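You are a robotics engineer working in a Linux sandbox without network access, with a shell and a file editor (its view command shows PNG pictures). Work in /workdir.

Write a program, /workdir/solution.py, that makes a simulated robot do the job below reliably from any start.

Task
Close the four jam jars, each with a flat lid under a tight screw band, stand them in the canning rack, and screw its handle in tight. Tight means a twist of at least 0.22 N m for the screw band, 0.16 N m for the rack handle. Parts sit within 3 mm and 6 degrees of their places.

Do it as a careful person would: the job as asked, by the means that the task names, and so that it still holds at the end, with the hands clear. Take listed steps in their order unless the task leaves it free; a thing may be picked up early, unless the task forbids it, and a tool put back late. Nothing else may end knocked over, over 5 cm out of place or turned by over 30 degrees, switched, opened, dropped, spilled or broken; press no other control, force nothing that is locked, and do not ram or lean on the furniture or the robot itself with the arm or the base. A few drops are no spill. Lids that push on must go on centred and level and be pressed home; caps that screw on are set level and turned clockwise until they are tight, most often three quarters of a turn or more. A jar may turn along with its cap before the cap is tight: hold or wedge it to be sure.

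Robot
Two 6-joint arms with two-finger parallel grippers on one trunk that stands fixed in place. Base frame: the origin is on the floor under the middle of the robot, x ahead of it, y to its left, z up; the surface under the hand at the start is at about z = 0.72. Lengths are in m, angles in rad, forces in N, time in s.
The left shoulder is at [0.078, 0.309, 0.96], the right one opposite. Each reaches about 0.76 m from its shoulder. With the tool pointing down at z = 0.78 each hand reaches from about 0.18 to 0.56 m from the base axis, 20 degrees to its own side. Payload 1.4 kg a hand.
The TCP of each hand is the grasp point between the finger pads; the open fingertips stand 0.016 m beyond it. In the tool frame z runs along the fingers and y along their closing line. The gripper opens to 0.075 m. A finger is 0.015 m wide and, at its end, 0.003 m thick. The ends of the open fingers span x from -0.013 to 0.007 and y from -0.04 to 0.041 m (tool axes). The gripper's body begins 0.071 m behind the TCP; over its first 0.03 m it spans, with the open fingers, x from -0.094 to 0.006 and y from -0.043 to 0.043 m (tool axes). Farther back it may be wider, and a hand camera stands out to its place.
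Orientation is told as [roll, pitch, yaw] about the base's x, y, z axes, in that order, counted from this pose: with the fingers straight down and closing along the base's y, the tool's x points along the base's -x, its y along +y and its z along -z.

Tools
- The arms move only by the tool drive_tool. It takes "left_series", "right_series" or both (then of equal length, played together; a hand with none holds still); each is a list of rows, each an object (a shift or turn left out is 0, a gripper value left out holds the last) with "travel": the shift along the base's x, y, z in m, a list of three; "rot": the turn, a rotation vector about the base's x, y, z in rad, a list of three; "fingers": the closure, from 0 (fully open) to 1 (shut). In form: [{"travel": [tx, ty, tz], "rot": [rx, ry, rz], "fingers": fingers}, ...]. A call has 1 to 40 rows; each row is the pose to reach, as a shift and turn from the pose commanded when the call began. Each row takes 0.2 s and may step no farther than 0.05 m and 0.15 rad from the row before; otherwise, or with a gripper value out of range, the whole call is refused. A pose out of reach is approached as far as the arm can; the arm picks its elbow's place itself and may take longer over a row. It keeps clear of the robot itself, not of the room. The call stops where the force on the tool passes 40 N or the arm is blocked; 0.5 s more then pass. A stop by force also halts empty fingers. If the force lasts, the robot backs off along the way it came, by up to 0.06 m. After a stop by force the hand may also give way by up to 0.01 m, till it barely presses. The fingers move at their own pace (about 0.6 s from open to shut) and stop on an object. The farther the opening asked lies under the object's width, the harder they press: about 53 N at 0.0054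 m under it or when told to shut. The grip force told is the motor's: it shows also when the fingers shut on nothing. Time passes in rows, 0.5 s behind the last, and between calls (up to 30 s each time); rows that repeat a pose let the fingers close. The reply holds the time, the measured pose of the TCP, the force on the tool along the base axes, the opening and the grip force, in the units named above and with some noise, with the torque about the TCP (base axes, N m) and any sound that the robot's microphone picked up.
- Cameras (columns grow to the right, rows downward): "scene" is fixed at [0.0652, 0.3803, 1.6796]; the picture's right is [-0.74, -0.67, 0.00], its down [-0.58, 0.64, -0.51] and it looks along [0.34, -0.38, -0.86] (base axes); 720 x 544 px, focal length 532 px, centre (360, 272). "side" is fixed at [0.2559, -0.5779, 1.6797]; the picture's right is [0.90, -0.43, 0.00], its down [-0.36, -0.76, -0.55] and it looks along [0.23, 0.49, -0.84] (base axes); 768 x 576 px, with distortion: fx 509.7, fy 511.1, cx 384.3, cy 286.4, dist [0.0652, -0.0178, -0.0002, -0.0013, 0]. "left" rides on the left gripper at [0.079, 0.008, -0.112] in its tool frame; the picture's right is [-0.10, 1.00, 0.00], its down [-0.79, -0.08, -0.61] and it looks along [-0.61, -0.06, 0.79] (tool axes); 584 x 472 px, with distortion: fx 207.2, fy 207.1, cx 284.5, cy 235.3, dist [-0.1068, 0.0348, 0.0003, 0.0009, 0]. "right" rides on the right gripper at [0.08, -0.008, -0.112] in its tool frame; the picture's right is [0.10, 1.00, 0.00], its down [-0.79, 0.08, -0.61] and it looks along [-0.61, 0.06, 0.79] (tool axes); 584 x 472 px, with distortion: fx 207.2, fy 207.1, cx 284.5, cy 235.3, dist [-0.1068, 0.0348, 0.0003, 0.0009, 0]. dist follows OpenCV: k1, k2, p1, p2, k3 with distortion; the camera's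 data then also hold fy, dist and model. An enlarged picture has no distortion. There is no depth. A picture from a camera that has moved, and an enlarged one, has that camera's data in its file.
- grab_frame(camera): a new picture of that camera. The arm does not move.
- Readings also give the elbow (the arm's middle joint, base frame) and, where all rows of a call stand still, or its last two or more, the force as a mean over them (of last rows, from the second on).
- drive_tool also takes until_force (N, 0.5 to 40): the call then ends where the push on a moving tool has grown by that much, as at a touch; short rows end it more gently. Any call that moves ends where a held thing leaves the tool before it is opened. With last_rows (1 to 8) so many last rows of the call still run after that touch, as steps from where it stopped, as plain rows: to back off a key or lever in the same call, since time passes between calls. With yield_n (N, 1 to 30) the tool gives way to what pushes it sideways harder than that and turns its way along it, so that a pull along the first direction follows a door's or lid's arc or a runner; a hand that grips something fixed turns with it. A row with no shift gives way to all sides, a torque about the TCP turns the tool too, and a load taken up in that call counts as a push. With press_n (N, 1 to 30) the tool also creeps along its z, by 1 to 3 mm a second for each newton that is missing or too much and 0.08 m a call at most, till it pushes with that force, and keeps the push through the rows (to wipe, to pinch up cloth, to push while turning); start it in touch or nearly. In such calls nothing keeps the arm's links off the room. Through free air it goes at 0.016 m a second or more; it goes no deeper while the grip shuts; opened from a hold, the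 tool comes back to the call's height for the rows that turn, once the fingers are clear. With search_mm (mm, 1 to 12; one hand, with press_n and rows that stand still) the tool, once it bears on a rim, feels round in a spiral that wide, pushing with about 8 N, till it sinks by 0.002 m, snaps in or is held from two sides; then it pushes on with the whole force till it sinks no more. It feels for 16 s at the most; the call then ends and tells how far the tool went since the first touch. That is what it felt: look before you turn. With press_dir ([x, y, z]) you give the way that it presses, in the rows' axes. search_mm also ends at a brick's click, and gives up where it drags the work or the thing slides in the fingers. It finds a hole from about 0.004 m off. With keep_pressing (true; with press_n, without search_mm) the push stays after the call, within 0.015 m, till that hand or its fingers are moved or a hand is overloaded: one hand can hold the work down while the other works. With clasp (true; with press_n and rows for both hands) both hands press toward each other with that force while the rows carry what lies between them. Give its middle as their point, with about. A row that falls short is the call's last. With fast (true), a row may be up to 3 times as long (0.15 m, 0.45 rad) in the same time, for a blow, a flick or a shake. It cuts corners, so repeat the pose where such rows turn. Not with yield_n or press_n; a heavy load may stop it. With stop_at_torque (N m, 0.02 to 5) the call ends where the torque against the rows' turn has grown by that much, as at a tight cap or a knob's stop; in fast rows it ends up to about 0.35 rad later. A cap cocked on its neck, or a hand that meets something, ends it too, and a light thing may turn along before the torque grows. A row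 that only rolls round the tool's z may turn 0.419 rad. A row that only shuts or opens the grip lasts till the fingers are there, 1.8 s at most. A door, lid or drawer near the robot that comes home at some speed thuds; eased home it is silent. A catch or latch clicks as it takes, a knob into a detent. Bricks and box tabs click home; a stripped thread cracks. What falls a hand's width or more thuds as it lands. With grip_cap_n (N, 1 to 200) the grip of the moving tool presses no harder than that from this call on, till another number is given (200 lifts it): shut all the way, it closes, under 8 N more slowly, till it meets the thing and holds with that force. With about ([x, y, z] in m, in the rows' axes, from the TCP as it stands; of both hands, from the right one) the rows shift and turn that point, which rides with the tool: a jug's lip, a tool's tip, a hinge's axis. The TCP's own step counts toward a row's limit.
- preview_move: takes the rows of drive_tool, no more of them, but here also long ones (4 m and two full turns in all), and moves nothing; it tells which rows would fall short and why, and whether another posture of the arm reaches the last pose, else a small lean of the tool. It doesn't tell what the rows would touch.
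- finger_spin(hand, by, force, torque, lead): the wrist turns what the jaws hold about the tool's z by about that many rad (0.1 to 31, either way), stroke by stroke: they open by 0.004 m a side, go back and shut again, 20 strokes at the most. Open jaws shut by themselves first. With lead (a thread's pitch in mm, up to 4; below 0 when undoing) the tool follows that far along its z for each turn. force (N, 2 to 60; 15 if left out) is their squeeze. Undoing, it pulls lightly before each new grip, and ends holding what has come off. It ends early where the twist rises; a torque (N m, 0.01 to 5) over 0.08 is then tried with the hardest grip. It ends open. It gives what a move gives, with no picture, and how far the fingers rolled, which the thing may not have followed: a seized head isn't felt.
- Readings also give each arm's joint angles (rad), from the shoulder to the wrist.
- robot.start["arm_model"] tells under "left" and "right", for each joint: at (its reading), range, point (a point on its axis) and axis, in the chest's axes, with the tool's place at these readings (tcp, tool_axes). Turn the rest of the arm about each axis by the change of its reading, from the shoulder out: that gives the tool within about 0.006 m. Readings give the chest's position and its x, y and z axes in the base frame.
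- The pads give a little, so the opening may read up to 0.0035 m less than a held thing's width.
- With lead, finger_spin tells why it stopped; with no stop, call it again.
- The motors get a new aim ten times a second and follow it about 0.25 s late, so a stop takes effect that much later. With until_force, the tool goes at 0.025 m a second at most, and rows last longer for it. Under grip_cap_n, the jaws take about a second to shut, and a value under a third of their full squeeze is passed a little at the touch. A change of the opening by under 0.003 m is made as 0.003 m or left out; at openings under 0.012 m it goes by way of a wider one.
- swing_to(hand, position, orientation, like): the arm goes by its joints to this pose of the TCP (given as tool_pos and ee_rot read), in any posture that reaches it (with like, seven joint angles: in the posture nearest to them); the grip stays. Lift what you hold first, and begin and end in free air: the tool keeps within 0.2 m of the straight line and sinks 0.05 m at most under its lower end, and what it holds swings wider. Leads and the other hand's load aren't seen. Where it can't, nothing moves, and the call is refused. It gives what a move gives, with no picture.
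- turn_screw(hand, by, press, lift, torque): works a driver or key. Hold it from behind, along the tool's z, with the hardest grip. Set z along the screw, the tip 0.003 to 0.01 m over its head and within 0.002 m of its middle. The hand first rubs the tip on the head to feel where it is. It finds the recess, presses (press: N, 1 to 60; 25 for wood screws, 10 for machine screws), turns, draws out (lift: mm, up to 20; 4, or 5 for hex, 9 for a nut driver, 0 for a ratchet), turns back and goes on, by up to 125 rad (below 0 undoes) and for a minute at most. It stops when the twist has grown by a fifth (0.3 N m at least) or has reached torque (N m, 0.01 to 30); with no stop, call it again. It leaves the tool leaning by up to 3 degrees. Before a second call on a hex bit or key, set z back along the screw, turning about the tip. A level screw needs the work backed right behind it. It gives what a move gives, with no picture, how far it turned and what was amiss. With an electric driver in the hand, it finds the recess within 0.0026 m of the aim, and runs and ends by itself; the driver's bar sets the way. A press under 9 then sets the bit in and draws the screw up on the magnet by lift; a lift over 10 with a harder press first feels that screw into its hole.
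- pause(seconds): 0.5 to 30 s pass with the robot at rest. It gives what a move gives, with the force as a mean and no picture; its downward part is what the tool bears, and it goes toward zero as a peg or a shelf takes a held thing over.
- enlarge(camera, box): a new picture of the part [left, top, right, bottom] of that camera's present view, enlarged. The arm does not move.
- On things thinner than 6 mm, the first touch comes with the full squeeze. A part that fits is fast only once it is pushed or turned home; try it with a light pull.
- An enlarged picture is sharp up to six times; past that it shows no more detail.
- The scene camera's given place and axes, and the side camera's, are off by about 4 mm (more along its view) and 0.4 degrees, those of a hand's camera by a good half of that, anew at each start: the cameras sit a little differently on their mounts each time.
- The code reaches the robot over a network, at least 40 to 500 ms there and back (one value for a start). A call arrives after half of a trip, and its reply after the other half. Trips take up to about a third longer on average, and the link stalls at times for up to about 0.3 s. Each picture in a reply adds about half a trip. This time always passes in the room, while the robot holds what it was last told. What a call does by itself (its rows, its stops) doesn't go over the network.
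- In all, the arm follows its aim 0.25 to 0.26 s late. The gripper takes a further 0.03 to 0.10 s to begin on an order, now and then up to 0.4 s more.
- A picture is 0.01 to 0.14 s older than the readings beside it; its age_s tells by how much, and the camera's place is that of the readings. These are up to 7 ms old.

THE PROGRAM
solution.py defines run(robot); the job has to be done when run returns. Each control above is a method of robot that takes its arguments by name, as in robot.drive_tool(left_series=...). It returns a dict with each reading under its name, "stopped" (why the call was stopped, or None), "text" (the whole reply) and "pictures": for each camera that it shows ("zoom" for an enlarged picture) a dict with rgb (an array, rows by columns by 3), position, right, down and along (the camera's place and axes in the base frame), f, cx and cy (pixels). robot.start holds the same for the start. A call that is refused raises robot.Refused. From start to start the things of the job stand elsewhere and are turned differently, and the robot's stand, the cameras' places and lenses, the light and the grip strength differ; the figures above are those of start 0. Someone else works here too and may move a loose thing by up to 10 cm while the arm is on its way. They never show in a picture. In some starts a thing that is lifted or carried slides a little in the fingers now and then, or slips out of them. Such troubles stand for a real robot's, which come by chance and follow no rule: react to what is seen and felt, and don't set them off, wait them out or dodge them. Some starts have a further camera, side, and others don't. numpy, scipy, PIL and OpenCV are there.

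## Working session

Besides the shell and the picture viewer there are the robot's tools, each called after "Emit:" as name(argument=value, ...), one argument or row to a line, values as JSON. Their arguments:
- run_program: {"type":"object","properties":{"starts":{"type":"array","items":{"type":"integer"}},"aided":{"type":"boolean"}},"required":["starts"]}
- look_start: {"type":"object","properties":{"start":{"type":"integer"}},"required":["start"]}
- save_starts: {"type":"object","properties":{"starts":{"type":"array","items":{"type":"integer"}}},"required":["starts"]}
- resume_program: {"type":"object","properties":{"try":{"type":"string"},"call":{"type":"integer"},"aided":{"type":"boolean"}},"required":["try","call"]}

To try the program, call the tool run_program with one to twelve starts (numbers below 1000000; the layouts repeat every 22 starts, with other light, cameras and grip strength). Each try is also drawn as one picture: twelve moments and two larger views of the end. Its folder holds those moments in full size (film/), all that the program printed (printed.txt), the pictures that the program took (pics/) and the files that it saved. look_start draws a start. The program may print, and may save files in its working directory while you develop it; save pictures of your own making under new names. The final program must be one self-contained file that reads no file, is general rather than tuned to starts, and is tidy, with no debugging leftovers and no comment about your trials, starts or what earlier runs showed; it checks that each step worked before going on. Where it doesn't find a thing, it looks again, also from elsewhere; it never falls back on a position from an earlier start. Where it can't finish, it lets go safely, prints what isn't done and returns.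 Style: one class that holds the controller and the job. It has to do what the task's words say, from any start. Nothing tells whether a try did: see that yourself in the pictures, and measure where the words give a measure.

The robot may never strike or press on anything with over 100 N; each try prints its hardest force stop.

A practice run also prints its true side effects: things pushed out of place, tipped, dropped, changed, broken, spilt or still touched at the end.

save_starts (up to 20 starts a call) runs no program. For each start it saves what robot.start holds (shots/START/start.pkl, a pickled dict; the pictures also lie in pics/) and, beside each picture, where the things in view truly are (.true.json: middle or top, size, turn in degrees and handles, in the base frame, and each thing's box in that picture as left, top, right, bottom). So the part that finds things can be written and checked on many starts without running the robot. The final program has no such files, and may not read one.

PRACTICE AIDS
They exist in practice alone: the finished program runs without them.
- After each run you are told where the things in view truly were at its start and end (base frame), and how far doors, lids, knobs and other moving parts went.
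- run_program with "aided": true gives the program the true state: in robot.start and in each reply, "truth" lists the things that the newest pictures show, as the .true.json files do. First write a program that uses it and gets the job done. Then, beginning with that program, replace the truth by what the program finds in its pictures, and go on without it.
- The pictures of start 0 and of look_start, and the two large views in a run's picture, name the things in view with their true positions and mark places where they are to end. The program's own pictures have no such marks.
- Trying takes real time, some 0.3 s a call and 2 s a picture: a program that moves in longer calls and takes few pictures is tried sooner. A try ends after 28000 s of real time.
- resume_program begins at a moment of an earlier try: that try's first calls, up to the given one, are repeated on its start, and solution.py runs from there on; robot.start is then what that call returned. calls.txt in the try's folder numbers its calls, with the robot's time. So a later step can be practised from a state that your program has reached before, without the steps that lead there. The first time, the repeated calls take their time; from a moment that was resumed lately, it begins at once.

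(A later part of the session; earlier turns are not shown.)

```bash
cd /workdir; ls; wc -l src/*.py ex/*.py
```

```text
K.pkl
all.py
b.sh
cal.pkl
data.pkl
dev.py
ex
lab.pkl
lab.py
lab2.py
lg.py
mock.py
mont.py
off.py
pics
pp.pkl
runs
shots
solution.py
src
start0
state.pkl
t1.py
t10.py
t11.py
t12.py
t13.py
t2.py
t3.py
t4.py
t5.py
t6.py
t7.py
t8.py
t9.py
v
v007.pkl
vis.py
   73 src/a_geom.py
  210 src/b_see.py
   37 src/c_shapes.py
  174 src/d_arm.py
   86 src/e2_find.py
  115 src/e_world.py
  133 src/f_ctl.py
   80 src/g_cal.py
   36 src/h_plan.py
  127 src/i_pick.py
   16 ex/aid11.py
   94 ex/base.py
   87 ex/core.py
   25 ex/e1.py
   45 ex/e10.py
   22 ex/e11.py
   37 ex/e12.py
   42 ex/e2.py
   22 ex/e3.py
   40 ex/e4.py
   29 ex/e5.py
   14 ex/e6.py
   14 ex/e7.py
   60 ex/e8.py
   44 ex/e9.py
 1662 total
```

```bash
cd /workdir; cat src/a_geom.py src/d_arm.py src/e_world.py
```

```text
"""Closes four jam jars, stands them in the canning rack and screws in the rack's handle."""
from collections import namedtuple

import cv2
import numpy as np
from scipy.optimize import least_squares
from scipy.spatial.transform import Rotation

UP = np.array([0.0, 0.0, 1.0])
TABLE_Z, RACK_Z, BOARD_Z = 0.72, 0.724, 0.736


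# ---------------------------------------------------------------- geometry

def unit(v):
    v = np.asarray(v, float)
    return v / np.maximum(np.linalg.norm(v, axis=-1, keepdims=True), 1e-12)


def dist(a, b=0.0):
    return float(np.linalg.norm(np.subtract(a, b)))


def rot(v):
    return Rotation.from_rotvec(np.reshape(v, (-1, 3))).as_matrix().reshape(np.shape(v) + (3,))


def rotvec(R):
    return Rotation.from_matrix(np.reshape(R, (-1, 3, 3))).as_rotvec().reshape(np.shape(R)[:-1])


def euler(order, *angles):
    angles = np.stack(np.broadcast_arrays(*angles), -1)
    return Rotation.from_euler(order, angles.reshape(-1, 3)).as_matrix().reshape(angles.shape + (3,))


def heading(angle):
    return np.stack([np.cos(angle), np.sin(angle), np.zeros_like(angle)], -1)


def between(a, b):
    """The angle between two unit vectors."""
    return float(np.arccos(np.clip(np.dot(a, b), -1, 1)))


def align(a, b):
    """The shortest turn that takes unit vector a to unit vector b."""
    return rot(unit(np.cross(a, b) + 1e-9 * np.cross(a, [0.6, 0.8, 0.0])) * between(a, b))


def frame(p, R):
    """The 4 x 4 pose (or poses) with these places and axes."""
    p, R = np.asarray(p, float), np.asarray(R, float)
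    T = np.zeros(np.broadcast_shapes(p.shape[:-1], R.shape[:-2]) + (4, 4))
    T[..., :3, :3], T[..., :3, 3], T[..., 3, 3] = R, p, 1
    return T


def inverse(T):
    return np.linalg.inv(T)


def carry(T, points):
    return np.asarray(points) @ T[:3, :3].T + T[:3, 3]


def shifted(T, shift):
    return frame(T[:3, 3] + shift, T[:3, :3])


def turned(T, turn, about):
    R = rot(turn)
    return frame(about + R @ (T[:3, 3] - about), R @ T[:3, :3])


# ---------------------------------------------------------------- the arms

OPEN = 0.075
DOWN = np.diag([-1.0, 1.0, -1.0])
UPPER_ARM, FOREARM, FOREARM_BEND, WRIST = 0.264, 0.25224, 0.2402, 0.074
WRIST_TO_TCP = np.array([0.044, 0.0, 0.1662])
JOINT_RANGE = np.array([[-1.4, 1.4], [-1.536, 2.059], [0.4, 3.054], [-1.536, 1.536], [0.035, 3.107],
                        [-2.059, 2.059]])
JOINT_DRAG = np.radians([0.15, 0.8, 0.3, 0.45, 0.4, 0.2])
JOINT_STIFFNESS = np.array([80.0, 80.0, 80.0, 10.0, 10.0, 10.0])
JOINT_PLAY = np.radians([0.14, 0.05, 0.01, 0.01, 0.07, 0.05])


def closure(gap):
    return float(np.clip(1 - gap / OPEN, 0, 1))


def hand_turn(bearing, tilt, spin=0.0):
    """The hand's axes when it points down, spun about itself and then tilted toward a bearing."""
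    return euler("ZYZ", bearing, -tilt, spin) @ DOWN


def hand_balls(gap):
    """Balls (x, y, z, radius) that fill the fingers, the palm, the wrist and the camera."""
    rungs = ((14.5, -3.5, 3), (8, -11, 4), (0, -19, 5.5), (-10, -28, 7), (-20, -37, 10), (-33, -60, 16),
             (-46, -84, 22))
    balls = [(x, side * (500 * gap + thick / 2), z, thick / 2) for z, back, thick in rungs
             for x in np.linspace(back, 6 - thick / 2, 3) for side in (-1, 1)]
    balls += [(x, y, -63, 12) for x in (-83, -44, -5) for y in (-45, -15, 15, 45)]
    balls += [(-44, 0, -100, 30), (-44, 0, -135, 30), (-44, 0, -166, 40), (45, 0, -115, 12), (88, 0, -119, 20)]
    return np.array(balls) / 1000


def hand_hulls(gap):
    """The corners of the two fingers and of the palm."""
    finger = np.array([(x, y, z) for z, back, thick in ((17, -6, 4), (-20, -44, 11), (-46, -96, 24))
                       for x in (back, 7.5) for y in (-0.7, thick)]) / 1000 + [0, gap / 2, 0]
    palm = np.array([(x, y, z) for x in (-0.096, 0.007) for y in (-0.066, 0.066) for z in (-0.05, -0.075)])
    return finger, finger * [1, -1, 1], palm


class Arm:
    """One arm's kinematics, and how its true pose differs from what its motors tell.

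    The errors are the joints' zero points, the shoulder's place and lean, the camera's place
    and lean on the hand, and the links' sag; they are estimated from sightings of the rack.
    """

    USUAL = np.r_[np.zeros(9), np.radians([0, -1, 0]), np.zeros(6), np.radians([0.4, 0.5, -0.2, 0.2, 0.5, 0.45])]
    DOUBT = np.r_[np.radians([1.5, 1, 1, 3, 2.5, 3]), 0.015, 0.012, 0.004, np.radians([0.25, 0.3, 0.1]),
                  0.003, 0.002, 0.003, np.radians([0.2] * 3), np.radians([0.1, 0.4, 0.4, 0.1, 0.15, 0.1])]

    def __init__(self, name, side):
        self.name, self.side = name, side
        self.shoulder = np.array([0.06, 0.3 * side, 0.96])
        self.usual, self.doubt, self.errors = self.USUAL.copy(), self.DOUBT.copy(), self.USUAL.copy()
        self.sightings = []
        self.joints, self.play, self.gap = None, np.zeros(6), OPEN
        self.command, self.bend, self.unsure = None, np.zeros(6), np.full(6, 0.5)
        self.held, self.grip = None, None

    def forward(self, q):
        """The pose that the readings tell at joint angles q."""
        swing, shoulder, elbow, wrist, tip, roll = np.moveaxis(q, -1, 0)
        forearm, lean = shoulder + elbow - FOREARM_BEND, np.pi - shoulder - elbow - wrist
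        out = 0.02 + UPPER_ARM * np.sin(shoulder) + FOREARM * np.sin(forearm) + WRIST * np.sin(lean)
        up = UPPER_ARM * np.cos(shoulder) + FOREARM * np.cos(forearm) - WRIST * np.cos(lean)
        R = euler("ZYX", -self.side * swing, -lean, self.side * (tip - np.pi / 2))
        R = R @ rot(self.side * roll[..., None] * UP) @ DOWN
        wrist_place = out[..., None] * heading(-self.side * swing) + up[..., None] * UP
        return frame(self.shoulder + wrist_place + R @ WRIST_TO_TCP, R)

    def backward(self, T):
        """The joint angles at which the readings tell pose T; the elbow is straight if it is too far."""
        x, z = T[..., :3, 0], T[..., :3, 2]
        wrist_place = T[..., :3, 3] - T[..., :3, :3] @ WRIST_TO_TCP - self.shoulder
        bearing = np.arctan2(wrist_place[..., 1], wrist_place[..., 0])
        outward, across = heading(bearing), heading(bearing + np.pi / 2)
        aside = np.sum(z * across, -1)
        link = unit(z - aside[..., None] * across)
        joint = wrist_place - WRIST * link
        out, up = np.sum(joint * outward, -1) - 0.02, joint[..., 2]
        bend = np.arccos(np.clip((out ** 2 + up ** 2 - UPPER_ARM ** 2 - FOREARM ** 2)
                                 / (2 * UPPER_ARM * FOREARM), -1, 1))
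        shoulder = np.arctan2(out, up) - np.arctan2(FOREARM * np.sin(bend), UPPER_ARM + FOREARM * np.cos(bend))
        lean = np.arctan2(np.sum(link * outward, -1), -link[..., 2])
        pivot = np.cross(link, across)
        roll = np.arctan2(np.sum(x * np.cross(z, pivot), -1), -np.sum(x * pivot, -1))
        elbow = bend + FOREARM_BEND
        return np.stack([-self.side * bearing, shoulder, elbow, np.pi - lean - shoulder - elbow,
                         np.pi / 2 + self.side * np.arcsin(np.clip(aside, -1, 1)), self.side * roll], -1)

    def joint_errors(self, q, errors):
        _, shoulder, elbow, wrist, tip, _ = np.moveaxis(q, -1, 0)
        forearm, lean = np.sin(shoulder + elbow - FOREARM_BEND), np.sin(shoulder + elbow + wrist)
        k, zero = errors[18:], 0 * lean
        return errors[:6] + np.stack([zero, k[0] * np.sin(shoulder) + k[1] * forearm,
                                      k[2] * forearm + k[3] * lean, k[4] * lean, k[5] * np.cos(tip), zero], -1)

    def base(self, errors):
        R = rot(errors[9:12])
        return frame(errors[6:9] + self.shoulder - R @ self.shoulder, R)

    def pose_at(self, q, errors=None):
        """The hand's true pose at joint readings q."""
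        errors = self.errors if errors is None else errors
        return self.base(errors) @ self.forward(q + self.joint_errors(q, errors))

    def joints_for(self, T):
        """The joint readings at which the hand truly has pose T."""
        q = self.backward(inverse(self.base(self.errors)) @ T)
        return q - self.joint_errors(q - self.errors[:6], self.errors)

    def mount(self, errors=None):
        errors = self.errors if errors is None else errors
        return frame(errors[12:15], rot(errors[15:18]))

    @staticmethod
    def room(q):
        """How far joint angles stay from the nearest end of their ranges."""
        return np.minimum(q - JOINT_RANGE[:, 0], JOINT_RANGE[:, 1] - q).min(-1)

    @property
    def pose(self):
        return self.pose_at(self.joints + self.play)

    def bearing(self, place):
        return float(np.arctan2(place[1] - self.shoulder[1], place[0] - self.shoulder[0]))

    def read(self, reply):
        turn = euler("xyz", *reply[self.name + "_ee_rot"])
        joints = self.backward(frame(reply[self.name + "_tool_pos"], turn @ DOWN))
        if self.joints is not None:
            self.play = np.clip(self.play - (joints - self.joints), -JOINT_PLAY, JOINT_PLAY)
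        self.joints, self.gap = joints, reply[self.name + "_finger_gap"]
        self.force = np.array(reply[self.name + "_ft_force"])
        self.torque = np.array(reply[self.name + "_ft_torque"])

    def leads(self, path):
        """How far the command has to be ahead along a path of joint angles to make up for friction."""
        lead, leads = np.clip(self.command - self.joints - self.bend, -2 * JOINT_DRAG, 2 * JOINT_DRAG), []
        for step in np.diff(path, axis=0, prepend=[self.joints]):
            way = np.sign(step)
            lead = lead + way * np.clip(JOINT_DRAG - way * lead, 0, 8 * np.abs(step))
            leads.append(lead)
        return np.array(leads)

    def bends(self, q, push):
        """How far the command has to be ahead of the soft joints for the fingertips to push down."""
        if not push:
            return np.zeros_like(q)
        heights = self.pose_at(q[..., None, :] + 1e-4 * np.eye(7, 6))[..., 2, :] @ [0, 0, 0.01, 1]
        return -push * (heights[..., :6] - heights[..., 6:]) / 1e-4 / JOINT_STIFFNESS

    def trim(self, sliding):
        """Corrects the tracked command after a free move: on average the joints come to rest on it."""
        self.command = self.command + sliding * self.unsure * (self.joints - self.command)
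        self.unsure = np.where(sliding, np.maximum(self.unsure / (1 + self.unsure), 0.08), self.unsure)

    def calibrate(self):
        """Fits the errors to the sightings; gives how far each of them is then still off."""
        joints, seen, truly = (np.array(a) for a in zip(*self.sightings))

        def misses(errors):
            found = self.pose_at(joints, errors) @ self.mount(errors) @ seen
            turn = rotvec(found[:, :3, :3] @ truly[:, :3, :3].transpose(0, 2, 1))
            return np.hstack([(found[:, :3, 3] - truly[:, :3, 3]) / 0.0006, turn / np.radians(0.1)])

        best = least_squares(lambda x: np.r_[misses(self.usual + x * self.doubt).ravel(), x],
                             (self.errors - self.usual) / self.doubt)
        self.errors = self.usual + best.x * self.doubt
        return np.abs(misses(self.errors)).max(1)


# ---------------------------------------------------------------- the things

BODIES = {
    "jar": [(0.028, -0.033, 0.018), (0.0255, 0.018, 0.033)],
    "lid": [(0.025, -0.002, 0.002)],
    "band": [(0.0285, -0.007, 0.007)],
    "handle": [(0.008, -0.051, -0.033), (0.005, -0.033, 0.025), (0.016, 0.025, 0.051)],
    "rack": [(0.098, -0.004, 0.0), (0.01, 0.0, 0.022)],
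}
RINGS = 0.044 * np.array([(1, 1, 0), (-1, 1, 0), (-1, -1, 0), (1, -1, 0)])
BOARD_HALF = np.array([0.14, 0.135, 0.008])


class Thing:
    """A part of the job: its kind and pose, and for a jar how far its closing has got."""

    def __init__(self, kind, pose):
        self.kind, self.pose = kind, pose
        self.stage = OPEN_JAR

    @property
    def place(self):
        return self.pose[:3, 3]

    @property
    def axis(self):
        return self.pose[:3, 2]

    @property
    def pinch(self):
        return PINCH["closed jar" if self.stage >= BANDED else self.kind]

    @property
    def foot(self):
        """The middle of its lower end, in its own frame."""
        return BODIES[self.kind][0][1] * UP

    @property
    def shape(self):
        return SHAPES[self.kind]

    def cylinders(self):
        """(middle, radius, half height) of the cylinders that it fills, in its own frame."""
        solids = [((low + high) / 2 * UP, r, (high - low) / 2) for r, low, high in BODIES[self.kind]]
        if self.kind == "rack":
            solids += [(ring + 0.0155 * UP, 0.034, 0.0155) for ring in RINGS]
        if self.stage > OPEN_JAR:
            solids.append((0.029 * UP, 0.0285 if self.stage > LIDDED else 0.025, 0.007))
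        return solids

    def corners(self, margin=0.0):
        """Points on the rims of its cylinders, in its own frame."""
        ring = heading(np.arange(12) * np.pi / 6)
        return np.vstack([middle + (r + margin) * ring + end * (half + margin) * UP
                          for middle, r, half in self.cylinders() for end in (-1, 1)])

    def distance(self, points):
        """How far points lie outside it."""
        local = (points - self.place) @ self.pose[:3, :3]
        if self.kind == "board":
            return box_distance(np.abs(local) - BOARD_HALF)
        return np.min([box_distance(np.stack([np.linalg.norm((local - middle)[..., :2], axis=-1) - r,
                                              np.abs(local[..., 2] - middle[2]) - half], -1))
                       for middle, r, half in self.cylinders()], 0)


OPEN_JAR, LIDDED, BANDED, CLOSED, RACKED = range(5)


def box_distance(beyond):
    return np.linalg.norm(np.maximum(beyond, 0), axis=-1) + np.minimum(beyond.max(-1), 0)


def clearance(poses, balls, things):
    """How far balls that ride on each pose stay from the table and from the things."""
    points = poses[:, None, :3, 3] + balls[:, :3] @ poses[:, :3, :3].transpose(0, 2, 1)
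    least = (points[..., 2] - TABLE_Z - balls[:, 3]).min(1)
    for thing in things:
        near = np.linalg.norm(poses[:, :3, 3] - thing.place, axis=-1) < (0.42 if thing.kind == "board" else 0.3)
        if near.any():
            least[near] = np.minimum(least[near], (thing.distance(points[near]) - balls[:, 3]).min(1))
    return least


# where on its axis a thing is pinched, how far beyond the TCP that is, its width, the opening, the squeeze
Pinch = namedtuple("Pinch", "height depth width gap force")
PINCH = {"jar": Pinch(0.003, 0.002, 0.055, OPEN, 40), "closed jar": Pinch(0.03, 0.009, 0.0555, OPEN, 200),
         "lid": Pinch(0.0, 0.0095, 0.049, 0.068, 15), "band": Pinch(0.0, 0.012, 0.0555, OPEN, 30),
         "handle": Pinch(0.037, 0.005, 0.031, 0.056, 40)}
AROUND = np.radians(np.arange(0, 360, 7.5))


def grips(thing, tilts):
    """The hand's poses in a thing's frame: by tilt from its axis, and by the angle round it."""
    turns = hand_turn(AROUND, np.array(tilts)[:, None])
    return frame(thing.pinch.height * UP - turns @ [-0.001, 0, thing.pinch.depth], turns)


def centred(grip):
    """A thing's pose in the hand once the fingers have closed on it."""
    axis = grip[:3, 2]
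    return frame(grip[:3, 3] * [1, 0, 1], align(axis, unit(axis * [1, 0, 1])) @ grip[:3, :3])


def spun(pose, angles):
    """A pose, turned about its own axis."""
    return pose @ frame(np.zeros(3), rot(np.asarray(angles)[..., None] * UP))


def way_out(poses):
    """The direction in which open fingers leave a thing: upward, but across their closing line."""
    closing = poses[..., :3, 1]
    return unit(UP - closing[..., 2:] * closing)
```

```bash
cd /workdir; cat src/f_ctl.py src/g_cal.py src/h_plan.py src/i_pick.py
```

```text
# ---------------------------------------------------------------- the controller and the job

class Trouble(Exception):
    """A step did not work."""


class Canner:
    """Drives the robot and does the job."""

    def __init__(self, robot):
        self.robot = robot
        self.arms = [Arm("left", 1), Arm("right", -1)]
        self.cameras = robot.start["pictures"]
        self.fixed = {name: np.eye(4) for name in ("scene", "side") if name in self.cameras}
        self.things, self.rack = [], None
        for arm in self.arms:
            arm.read(robot.start)
            arm.command = arm.joints
            arm.eye = inverse(arm.forward(arm.joints)) @ camera_pose(self.cameras[arm.name])

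    # ---- moving

    def call(self, control, **arguments):
        reply = getattr(self.robot, control)(**arguments)
        for arm in self.arms:
            arm.read(reply)
        return reply

    def drive(self, arm, path, pace=1.0, gap=None, push=0.0, **options):
        """Takes the arm through these joint angles, pushing down so hard; tells why if it was stopped."""
        path = np.array([arm.joints, *path])
        path = np.vstack([np.linspace(a, b, 9)[1:] for a, b in zip(path, path[1:])])
        before, leads, bends = arm.joints, arm.leads(path), arm.bends(path, push)
        aims = self.steps(arm, np.vstack([arm.command, path + leads + bends]), pace)
        aims = np.vstack([aims, aims[-1], aims[-1] - leads[-1]])
        stopped = None
        while len(aims) > 1 and not stopped:
            poses = arm.forward(aims[:41])
            turns = rotvec(poses[1:, :3, :3] @ poses[0, :3, :3].T)
            count = int(np.cumprod(np.linalg.norm(turns, axis=1) < 2.8).sum())
            rows = [{"travel": (pose - poses[0])[:3, 3].tolist(), "rot": turn.tolist()}
                    for pose, turn in zip(poses[1:count + 1], turns)]
            if gap is not None:
                rows[0]["fingers"] = closure(gap)
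            stopped = self.call("drive_tool", **{arm.name + "_series": rows}, **options)["stopped"]
            aims = aims[count:]
        if stopped:
            arm.command, arm.bend, arm.unsure = arm.joints, np.zeros(6), np.full(6, 0.2)
            return stopped
        arm.command, arm.bend = aims[-1], bends[-1]
        if not push:
            arm.trim(np.abs(arm.joints - before) > 3 * JOINT_DRAG)
        return None

    @staticmethod
    def steps(arm, path, pace):
        """Joint angles along a path, evenly spread so that each step is one row."""
        poses = arm.forward(path)
        shift = np.linalg.norm(np.diff(poses[:, :3, 3], axis=0), axis=1) / 0.04
        turn = np.linalg.norm(rotvec(poses[1:, :3, :3] @ poses[:-1, :3, :3].transpose(0, 2, 1)), axis=1) / 0.12
        swing = np.abs(np.diff(path, axis=0)).max(1) / 0.15
        gone = np.r_[0, np.cumsum(np.max([shift, turn, swing], 0) / pace + 1e-9)]
        easing = np.array([left for left in (0.6, 0.3, 0.1, 0.0) if left < 0.7 * gone[-1]])
        marks = np.r_[np.linspace(0, gone[-1] - easing[0], int(np.ceil(gone[-1])) + 1), gone[-1] - easing[1:]]
        return np.column_stack([np.interp(marks, gone, joint) for joint in path.T])

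    @staticmethod
    def line(arm, start, end):
        """Joint angles that take the hand straight from one pose to another."""
        turn = rotvec(end[:3, :3] @ start[:3, :3].T)
        count = 1 + int(max(dist(start[:3, 3], end[:3, 3]) / 0.01, dist(turn) / 0.1))
        share = np.linspace(0, 1, count + 1)[1:, None]
        return arm.joints_for(frame(start[:3, 3] + share * (end - start)[:3, 3], rot(share * turn) @ start[:3, :3]))

    def move(self, arm, path, pace=1.0, **options):
        stopped = self.drive(arm, path, pace, **options)
        if stopped:
            raise Trouble(stopped)

    def glide(self, arm, pose, pace=0.4, **options):
        self.move(arm, self.line(arm, arm.pose, pose), pace, **options)

    def settle(self, arm, pose, point, within):
        """Brings a point of the hand to where it would be at the pose, within so much along x, y and z."""
        goal = carry(pose, point)
        for _ in range(6):
            miss = (goal - carry(arm.pose, point)) / within
            if dist(miss) < 1:
                return
            places = arm.pose_at(arm.joints + 1e-4 * np.eye(4, 6)) @ np.r_[point, 1]
            slopes = (places[:3, :3] - places[3, :3]) / 1e-4 / within
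            for used in ([0], [2], [0, 2], [0, 1, 2]):
                step = np.zeros(6)
                step[used] = np.linalg.solve(slopes[used] @ slopes[used].T + 2e3 * np.eye(len(used)),
                                             slopes[used] @ miss)
                if dist(miss - step[:3] @ slopes) < 0.6:
                    break
            step += np.abs(np.sign(step)) * arm.play + np.sign(step) * JOINT_PLAY
            self.move(arm, [arm.joints + step])

    def fingers(self, arm, gap, force=200):
        self.call("drive_tool", **{arm.name + "_series": [{"fingers": closure(gap)}] * 3}, grip_cap_n=force)

    # ---- looking

    def camera(self, source):
        """The name of a fixed camera or of an arm's, its pose, and the pose that its pictures tell."""
        if isinstance(source, str):
            told = camera_pose(self.cameras[source])
            return source, self.fixed[source] @ told, told
        return source.name, source.pose @ source.mount() @ source.eye, source.forward(source.joints) @ source.eye

    def look(self, source, place, size, bare=False):
        """An enlarged picture that is so high round a place; None if the camera doesn't face it."""
        name, pose, told = self.camera(source)
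        lens, local = self.cameras[name], carry(inverse(pose), place)
        if local[2] < 0.4 * dist(local):
            return None
        flat = local[:2] / local[2]
        k1, k2 = lens.get("dist", (0, 0))[:2]
        pixel = [lens["cx"], lens["cy"]] + lens["f"] * flat * (1 + k1 * flat @ flat + k2 * (flat @ flat) ** 2)
        full = np.array(lens["rgb"].shape[1::-1], float)
        half = full / full[1] * np.clip(lens["f"] * size / 2 / dist(local), 30, full[1] / 2)
        pixel = np.clip(pixel, half, full - half)
        box = [float(v) for v in np.r_[pixel - half, pixel + half]]
        picture = self.robot.enlarge(camera=name, box=box)["pictures"]["zoom"]
        view = View(picture, pose @ inverse(told) @ camera_pose(picture))
        if not isinstance(source, str) and not bare:
            for hull in hand_hulls(source.gap):
                view.cover(carry(source.pose, hull))
        return view

    # ---- calibrating

    def park(self, arm):
        """Takes the hand up and out to its own side."""
        bearing = 1.2 * arm.side
        rest = frame(arm.shoulder + 0.27 * heading(bearing) - 0.01 * UP, hand_turn(bearing, 0.0))
        if dist(arm.pose[:3, 3], rest[:3, 3]) > 0.03:
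            self.travel(arm, rest)

    def sight_rack(self, name):
        """The rack's pose as a fixed camera sees it, or None."""
        middle = frame([0.52, -0.05, RACK_Z], np.eye(3))
        view = self.look(name, middle[:3, 3], 0.7)
        level = np.array([0.02, 0.02, 1e-4, 1e-4, 1e-4, 1e-4])
        pose, _ = search(PLATE, *scatter(middle, [0.22, 0.28, 0, 0, 0, 0], 4000), [view], level, 0.012, 6)
        view = self.look(name, pose[:3, 3], 0.25)
        pose, _ = search(PLATE, *scatter(pose, [0.01, 0.01, 0, 0, 0, 0], 200), [view], level)
        poses = scatter(pose, [0.002, 0.002, 0, 0, 0, np.pi / 4], 3000)
        pose, score = search(HOLES, *poses, [view], [0.01, 0.01, 0.005, 0.006, 0.006, 0.05], 0.002)
        return pose if score > 0.5 else None

    def find_rack(self):
        """Finds the rack with the fixed cameras, and sets these right by it."""
        seen = {name: self.sight_rack(name) for name in self.fixed}
        seen = {name: pose for name, pose in seen.items() if pose is not None}
        if not seen:
            raise Trouble("the rack isn't seen")
        first = next(iter(seen.values()))
        place = np.r_[np.mean([pose[:2, 3] for pose in seen.values()], 0)[:2], RACK_Z]
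        self.rack = Thing("rack", frame(place, align(first[:3, 2], UP) @ first[:3, :3]))
        for name, pose in seen.items():
            quarters = np.round(rotvec(self.rack.pose[:3, :3] @ pose[:3, :3].T)[2] / (np.pi / 2))
            pose = pose @ frame(np.zeros(3), rot(quarters * np.pi / 2 * UP))
            self.fixed[name] = self.rack.pose @ inverse(pose) @ self.fixed[name]

    def stations(self, arm, place, count):
        """Poses high over the work, unlike each other, from which the hand's camera sees a place."""
        low, high = [-0.15, 0.24, 0.89, -0.1, -1.6, -0.9], [0.85, 0.6, 0.98, 0.75, 1.6, 0.9]
        aside, reach, height, tilt, spin, skew = np.random.default_rng(0).uniform(low, high, (20000, 6)).T
        bearing = arm.bearing(place) + arm.side * aside
        places = arm.shoulder * [1, 1, 0] + reach[:, None] * heading(bearing) + height[:, None] * UP
        poses = frame(places, hand_turn(bearing + skew, tilt, spin - skew))
        joints, cameras = arm.joints_for(poses), poses @ arm.eye
        x, y, depth = np.einsum("ni,nij->jn", place - cameras[:, :3, 3], cameras[:, :3, :3])
        away = np.sqrt(x ** 2 + y ** 2 + depth ** 2)
        good = ((arm.room(joints) > 0.2) & (0.3 < places[:, 0]) & (places[:, 0] < 0.56) & (away < 0.38)
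                & (arm.side * places[:, 1] > -0.08) & (np.abs(x) < 0.85 * depth) & (-0.8 * depth < y)
                & (y < np.where(np.abs(x) < 0.6 * depth, -0.2, 0.2) * depth)
                & (cameras[:, 2, 3] - place[2] > 0.6 * away))
        poses, joints = poses[good], joints[good] * [3, 2, 2, 1.5, 1.5, 1]
        chosen = [int(np.argmin(np.linalg.norm(joints - joints.mean(0), axis=1)))]
        while len(chosen) < count:
            chosen.append(int(np.argmax(np.linalg.norm(joints[:, None] - joints[chosen], axis=-1).min(1))))
        return poses[chosen]

    def calibrate(self, arm):
        """Learns where the hand truly is, from the rack and the fingertips as its camera sees them."""
        arm.sightings, fingertips = [], []
        for station in self.stations(arm, self.rack.place, 12):
            self.travel(arm, station)
            here = arm.pose @ arm.mount()
            if len(fingertips) < 3:
                view = self.look(arm, arm.pose[:3, 3], 0.1, bare=True)
                view.pose = inverse(here) @ view.pose
                fingertips.append(view)
            doubt = (0.035, 0.12, 0.12) if len(arm.sightings) < 3 else (0.015, 0.04, 0.04)
            pose, score = fit_rack([self.look(arm, self.rack.place, 0.25)], self.rack.pose, *doubt)
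            if score > 0.55:
                arm.sightings.append((arm.joints + arm.play, inverse(here) @ pose, self.rack.pose))
                misses = arm.calibrate()
                if misses.max() > 4:
                    del arm.sightings[int(np.argmax(misses))]
            if len(arm.sightings) >= 8:
                break
        slack = np.array([0.007, 0.004, 0.007, 0.001, 0.001, 0.001])
        tips, _ = search(finger_outline(arm.gap), *scatter(np.eye(4), slack, 300), fingertips, slack, 0.002)
        arm.usual[12:15], arm.doubt[12:15] = -tips[:3, 3], 0.0007
        self.park(arm)
        return len(arm.sightings) >= 6 and arm.calibrate().max() < 4

    # ---- travelling

    def obstacles(self, *left_out):
        held = [arm.held for arm in self.arms]
        return [thing for thing in self.things if thing not in left_out and thing not in held]

    def bulk(self, arm, gap=None):
        """Balls that fill the hand and outline what it holds."""
        balls = hand_balls(max(arm.gap, gap or 0))
        if not arm.held:
            return balls
        corners = carry(arm.grip, arm.held.corners())
        return np.vstack([balls, np.c_[corners, np.full(len(corners), 0.001)]])

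    def travel(self, arm, goal, gap=None):
        """Takes the hand and what it holds to a pose, over everything that lies between."""
        start, balls, things = arm.pose, self.bulk(arm, gap), self.obstacles()
        for level in np.arange(min(start[2, 3], goal[2, 3]), 1.05, 0.012):
            up, down = (self.climb(arm, pose, level) for pose in (start, goal))
            if up is None or down is None:
                break
            across = np.linspace(up[-1], down[-1], 50)
            if clearance(arm.pose_at(across), balls, things).min() > 0.014:
                return self.move(arm, [*up, *down[::-1]], 0.6 if arm.held else 1.0, gap=gap)
        raise Trouble("there is no free way")

    def climb(self, arm, pose, level):
        """Joint angles from a pose up to a level; the hand draws in where it couldn't reach else."""
        rise = max(level - pose[2, 3], 0)
        for inward in (0.0, 0.3, 0.8):
            top = shifted(pose, rise * (UP - inward * heading(arm.bearing(pose[:3, 3]))))
            path = np.vstack([arm.joints_for(pose), self.line(arm, pose, top)])
            if arm.room(path[-1]) > 0.02 or not rise:
                return path
        return None

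    # ---- picking and placing

    def ease(self, arm, poses, gap, things):
        """How easily the hand takes each pose and leaves it again: 1 is freely, under 0 not at all."""
        flat = poses.reshape(-1, 4, 4)
        stops = [frame(flat[:, :3, 3] + way_out(flat) * rise, flat[:, :3, :3]) for rise in (0, 0.02, 0.05)]
        room = np.min([arm.room(arm.joints_for(stop)) for stop in stops], 0)
        ease = np.minimum((room - 0.06) / 0.4, (np.minimum(flat[:, 0, 3], 0.26) - 0.21) / 0.04)
        for stop in stops:
            able = ease > 0
            free = clearance(stop[able], hand_balls(gap), things)
            ease[able] = np.minimum(ease[able], (free + 0.001) / 0.01)
        return np.minimum(ease, 1 + 0.1 * np.minimum(room, 1)).reshape(poses.shape[:-2])

    def best_grip(self, arm, thing, goal, tilts):
        """The best pose to take a thing in, such that it can then be brought to a goal, and its ease."""
        local, gap, others = grips(thing, tilts), thing.pinch.gap, self.obstacles(thing)
        taking = self.ease(arm, thing.pose @ local, gap, others)
        putting = self.ease(arm, goal @ local, gap, others).max(1, keepdims=True)
        ease = np.minimum(taking, putting)
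        merit = np.where(ease > 0, ease + 0.2 * taking - 0.8 * np.abs(tilts)[:, None], -9)
        best = np.unravel_index(np.argmax(merit), merit.shape)
        return thing.pose @ local[best], ease[best]

    def take(self, arm, thing, goal, tilts):
        """Picks a thing up such that it can be brought to the goal."""
        for _ in range(4):
            pose, ease = self.best_grip(arm, thing, goal, tilts)
            if ease <= 0:
                raise Trouble(f"the {thing.kind} is out of reach")
            expected = thing.pose
            self.travel(arm, shifted(pose, 0.035 * way_out(pose)), thing.pinch.gap)
            self.sight(thing, arm)
            if dist(thing.place, expected[:3, 3]) < 0.008 and between(thing.axis, expected[:3, 2]) < 0.12:
                return self.grasp(arm, thing, thing.pose @ inverse(expected) @ pose)
        raise Trouble(f"the {thing.kind} doesn't stay in its place")

    def grasp(self, arm, thing, pose):
        self.glide(arm, pose, 0.25)
        self.settle(arm, pose, (0, 0, thing.pinch.depth), (0.002, 0.002, 0.0015))
        self.fingers(arm, 0, thing.pinch.force)
        if abs(arm.gap - thing.pinch.width) > 0.004:
            raise Trouble(f"the fingers missed the {thing.kind}")
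        arm.held, arm.grip = thing, centred(inverse(arm.pose) @ thing.pose)

    def holding_poses(self, arm, goal):
        """The hand's poses that bring what it holds to a goal, by the angle round the goal's axis."""
        return spun(goal, AROUND) @ inverse(arm.grip)

    def bring(self, arm, goal, rise, target=None, stroke=0):
        """Holds what is in the hand so far over a goal, which lies on the target if one is given.

        Of the ways to do so, it takes one that leaves room for a clockwise stroke of so many steps.
        """
        others = self.obstacles(target)
        ease = self.ease(arm, self.holding_poses(arm, goal), arm.held.pinch.gap, others)
        ahead = np.minimum.accumulate([np.roll(ease, k) for k in range(stroke + 1)])
        best = int(np.argmax(np.sum((ahead > 0) * (1 + ahead), 0)))
        if ease[best] <= 0:
            raise Trouble(f"no room to put the {arm.held.kind}")
        goal = spun(goal, AROUND[best])
        self.travel(arm, shifted(goal, (rise + 0.022) * UP) @ inverse(arm.grip))
        self.check_grip(arm)
        if target:
            before = target.pose
            self.sight(target, arm)
            if dist(target.place, before[:3, 3]) > 0.01:
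                raise Trouble(f"the {target.kind} has moved")
            goal = target.pose @ inverse(before) @ goal
        pose = shifted(goal, rise * UP) @ inverse(arm.grip)
        self.glide(arm, pose, 0.2)
        self.settle(arm, pose, carry(arm.grip, arm.held.foot), (0.0007, 0.0007, 0.003))
        return goal

    def lower(self, arm, goal, push):
        """Lowers what the hand holds onto a goal with a light push; tells how far short it stays."""
        self.glide(arm, goal @ inverse(arm.grip), 0.1, push=push)
        return (arm.pose @ arm.grip)[2, 3] - goal[2, 3]

    def relax(self, arm):
        if arm.bend.any():
            self.move(arm, [arm.joints], 0.5)

    def release(self, arm, gap=None):
        """Opens the fingers and takes the hand up and away."""
        self.relax(arm)
        if arm.held:
            arm.held.pose = arm.pose @ arm.grip
            gap = gap or arm.held.pinch.gap
        arm.held = None
        self.fingers(arm, gap or OPEN)
        self.glide(arm, shifted(arm.pose, 0.035 * way_out(arm.pose)))

    # ---- screwing

    def twist(self, arm, seat, by, push, **options):
        """Turns what the hand holds clockwise about an upright axis; gives the angle and if it stopped."""
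        self.move(arm, [arm.joints], 0.5, push=push)
        start = arm.pose @ arm.grip
        start = frame(np.r_[seat[:2], start[2, 3]], align(start[:3, 2], UP) @ start[:3, :3])
        angles = np.linspace(0, -by, 2 + int(abs(by) / 0.1))
        path = arm.joints_for(spun(start, angles) @ inverse(arm.grip))
        path = path[np.cumprod(arm.room(path) > 0.05) > 0]
        stopped = self.drive(arm, path, 0.8, push=push, **options)
        if stopped and "torque grew" not in stopped:
            raise Trouble(stopped)
        gone = rotvec(start[:3, :3] @ (arm.pose @ arm.grip)[:3, :3].T @ rot(-by / 2 * UP))[2] + by / 2
        return gone, bool(stopped)

    def regrip(self, arm, thing, tilts):
        """Takes an upright thing anew, turned back as far as the arm allows; gives the stroke that is free."""
        self.relax(arm)
        self.fingers(arm, thing.pinch.gap)
        arm.held, poses = None, thing.pose @ grips(thing, tilts)
        ease = self.ease(arm, poses, thing.pinch.gap, self.obstacles(thing))
        ahead = np.minimum.accumulate([np.roll(ease, k, 1) for k in range(25)])
        strokes = np.sum(ahead > 0, 0) - 1
        merit = np.where(strokes > 0, strokes + 0.1 * ahead.clip(0).sum(0) - 12 * np.abs(tilts)[:, None], -99)
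        best = np.unravel_index(np.argmax(merit), merit.shape)
        if strokes[best] <= 0:
            raise Trouble(f"no room to turn the {thing.kind}")
        self.glide(arm, shifted(arm.pose, 0.02 * UP))
        self.travel(arm, shifted(poses[best], 0.022 * UP))
        self.sight(thing, arm)
        self.grasp(arm, thing, thing.pose @ grips(thing, tilts)[best])
        return strokes[best] * AROUND[1]
```

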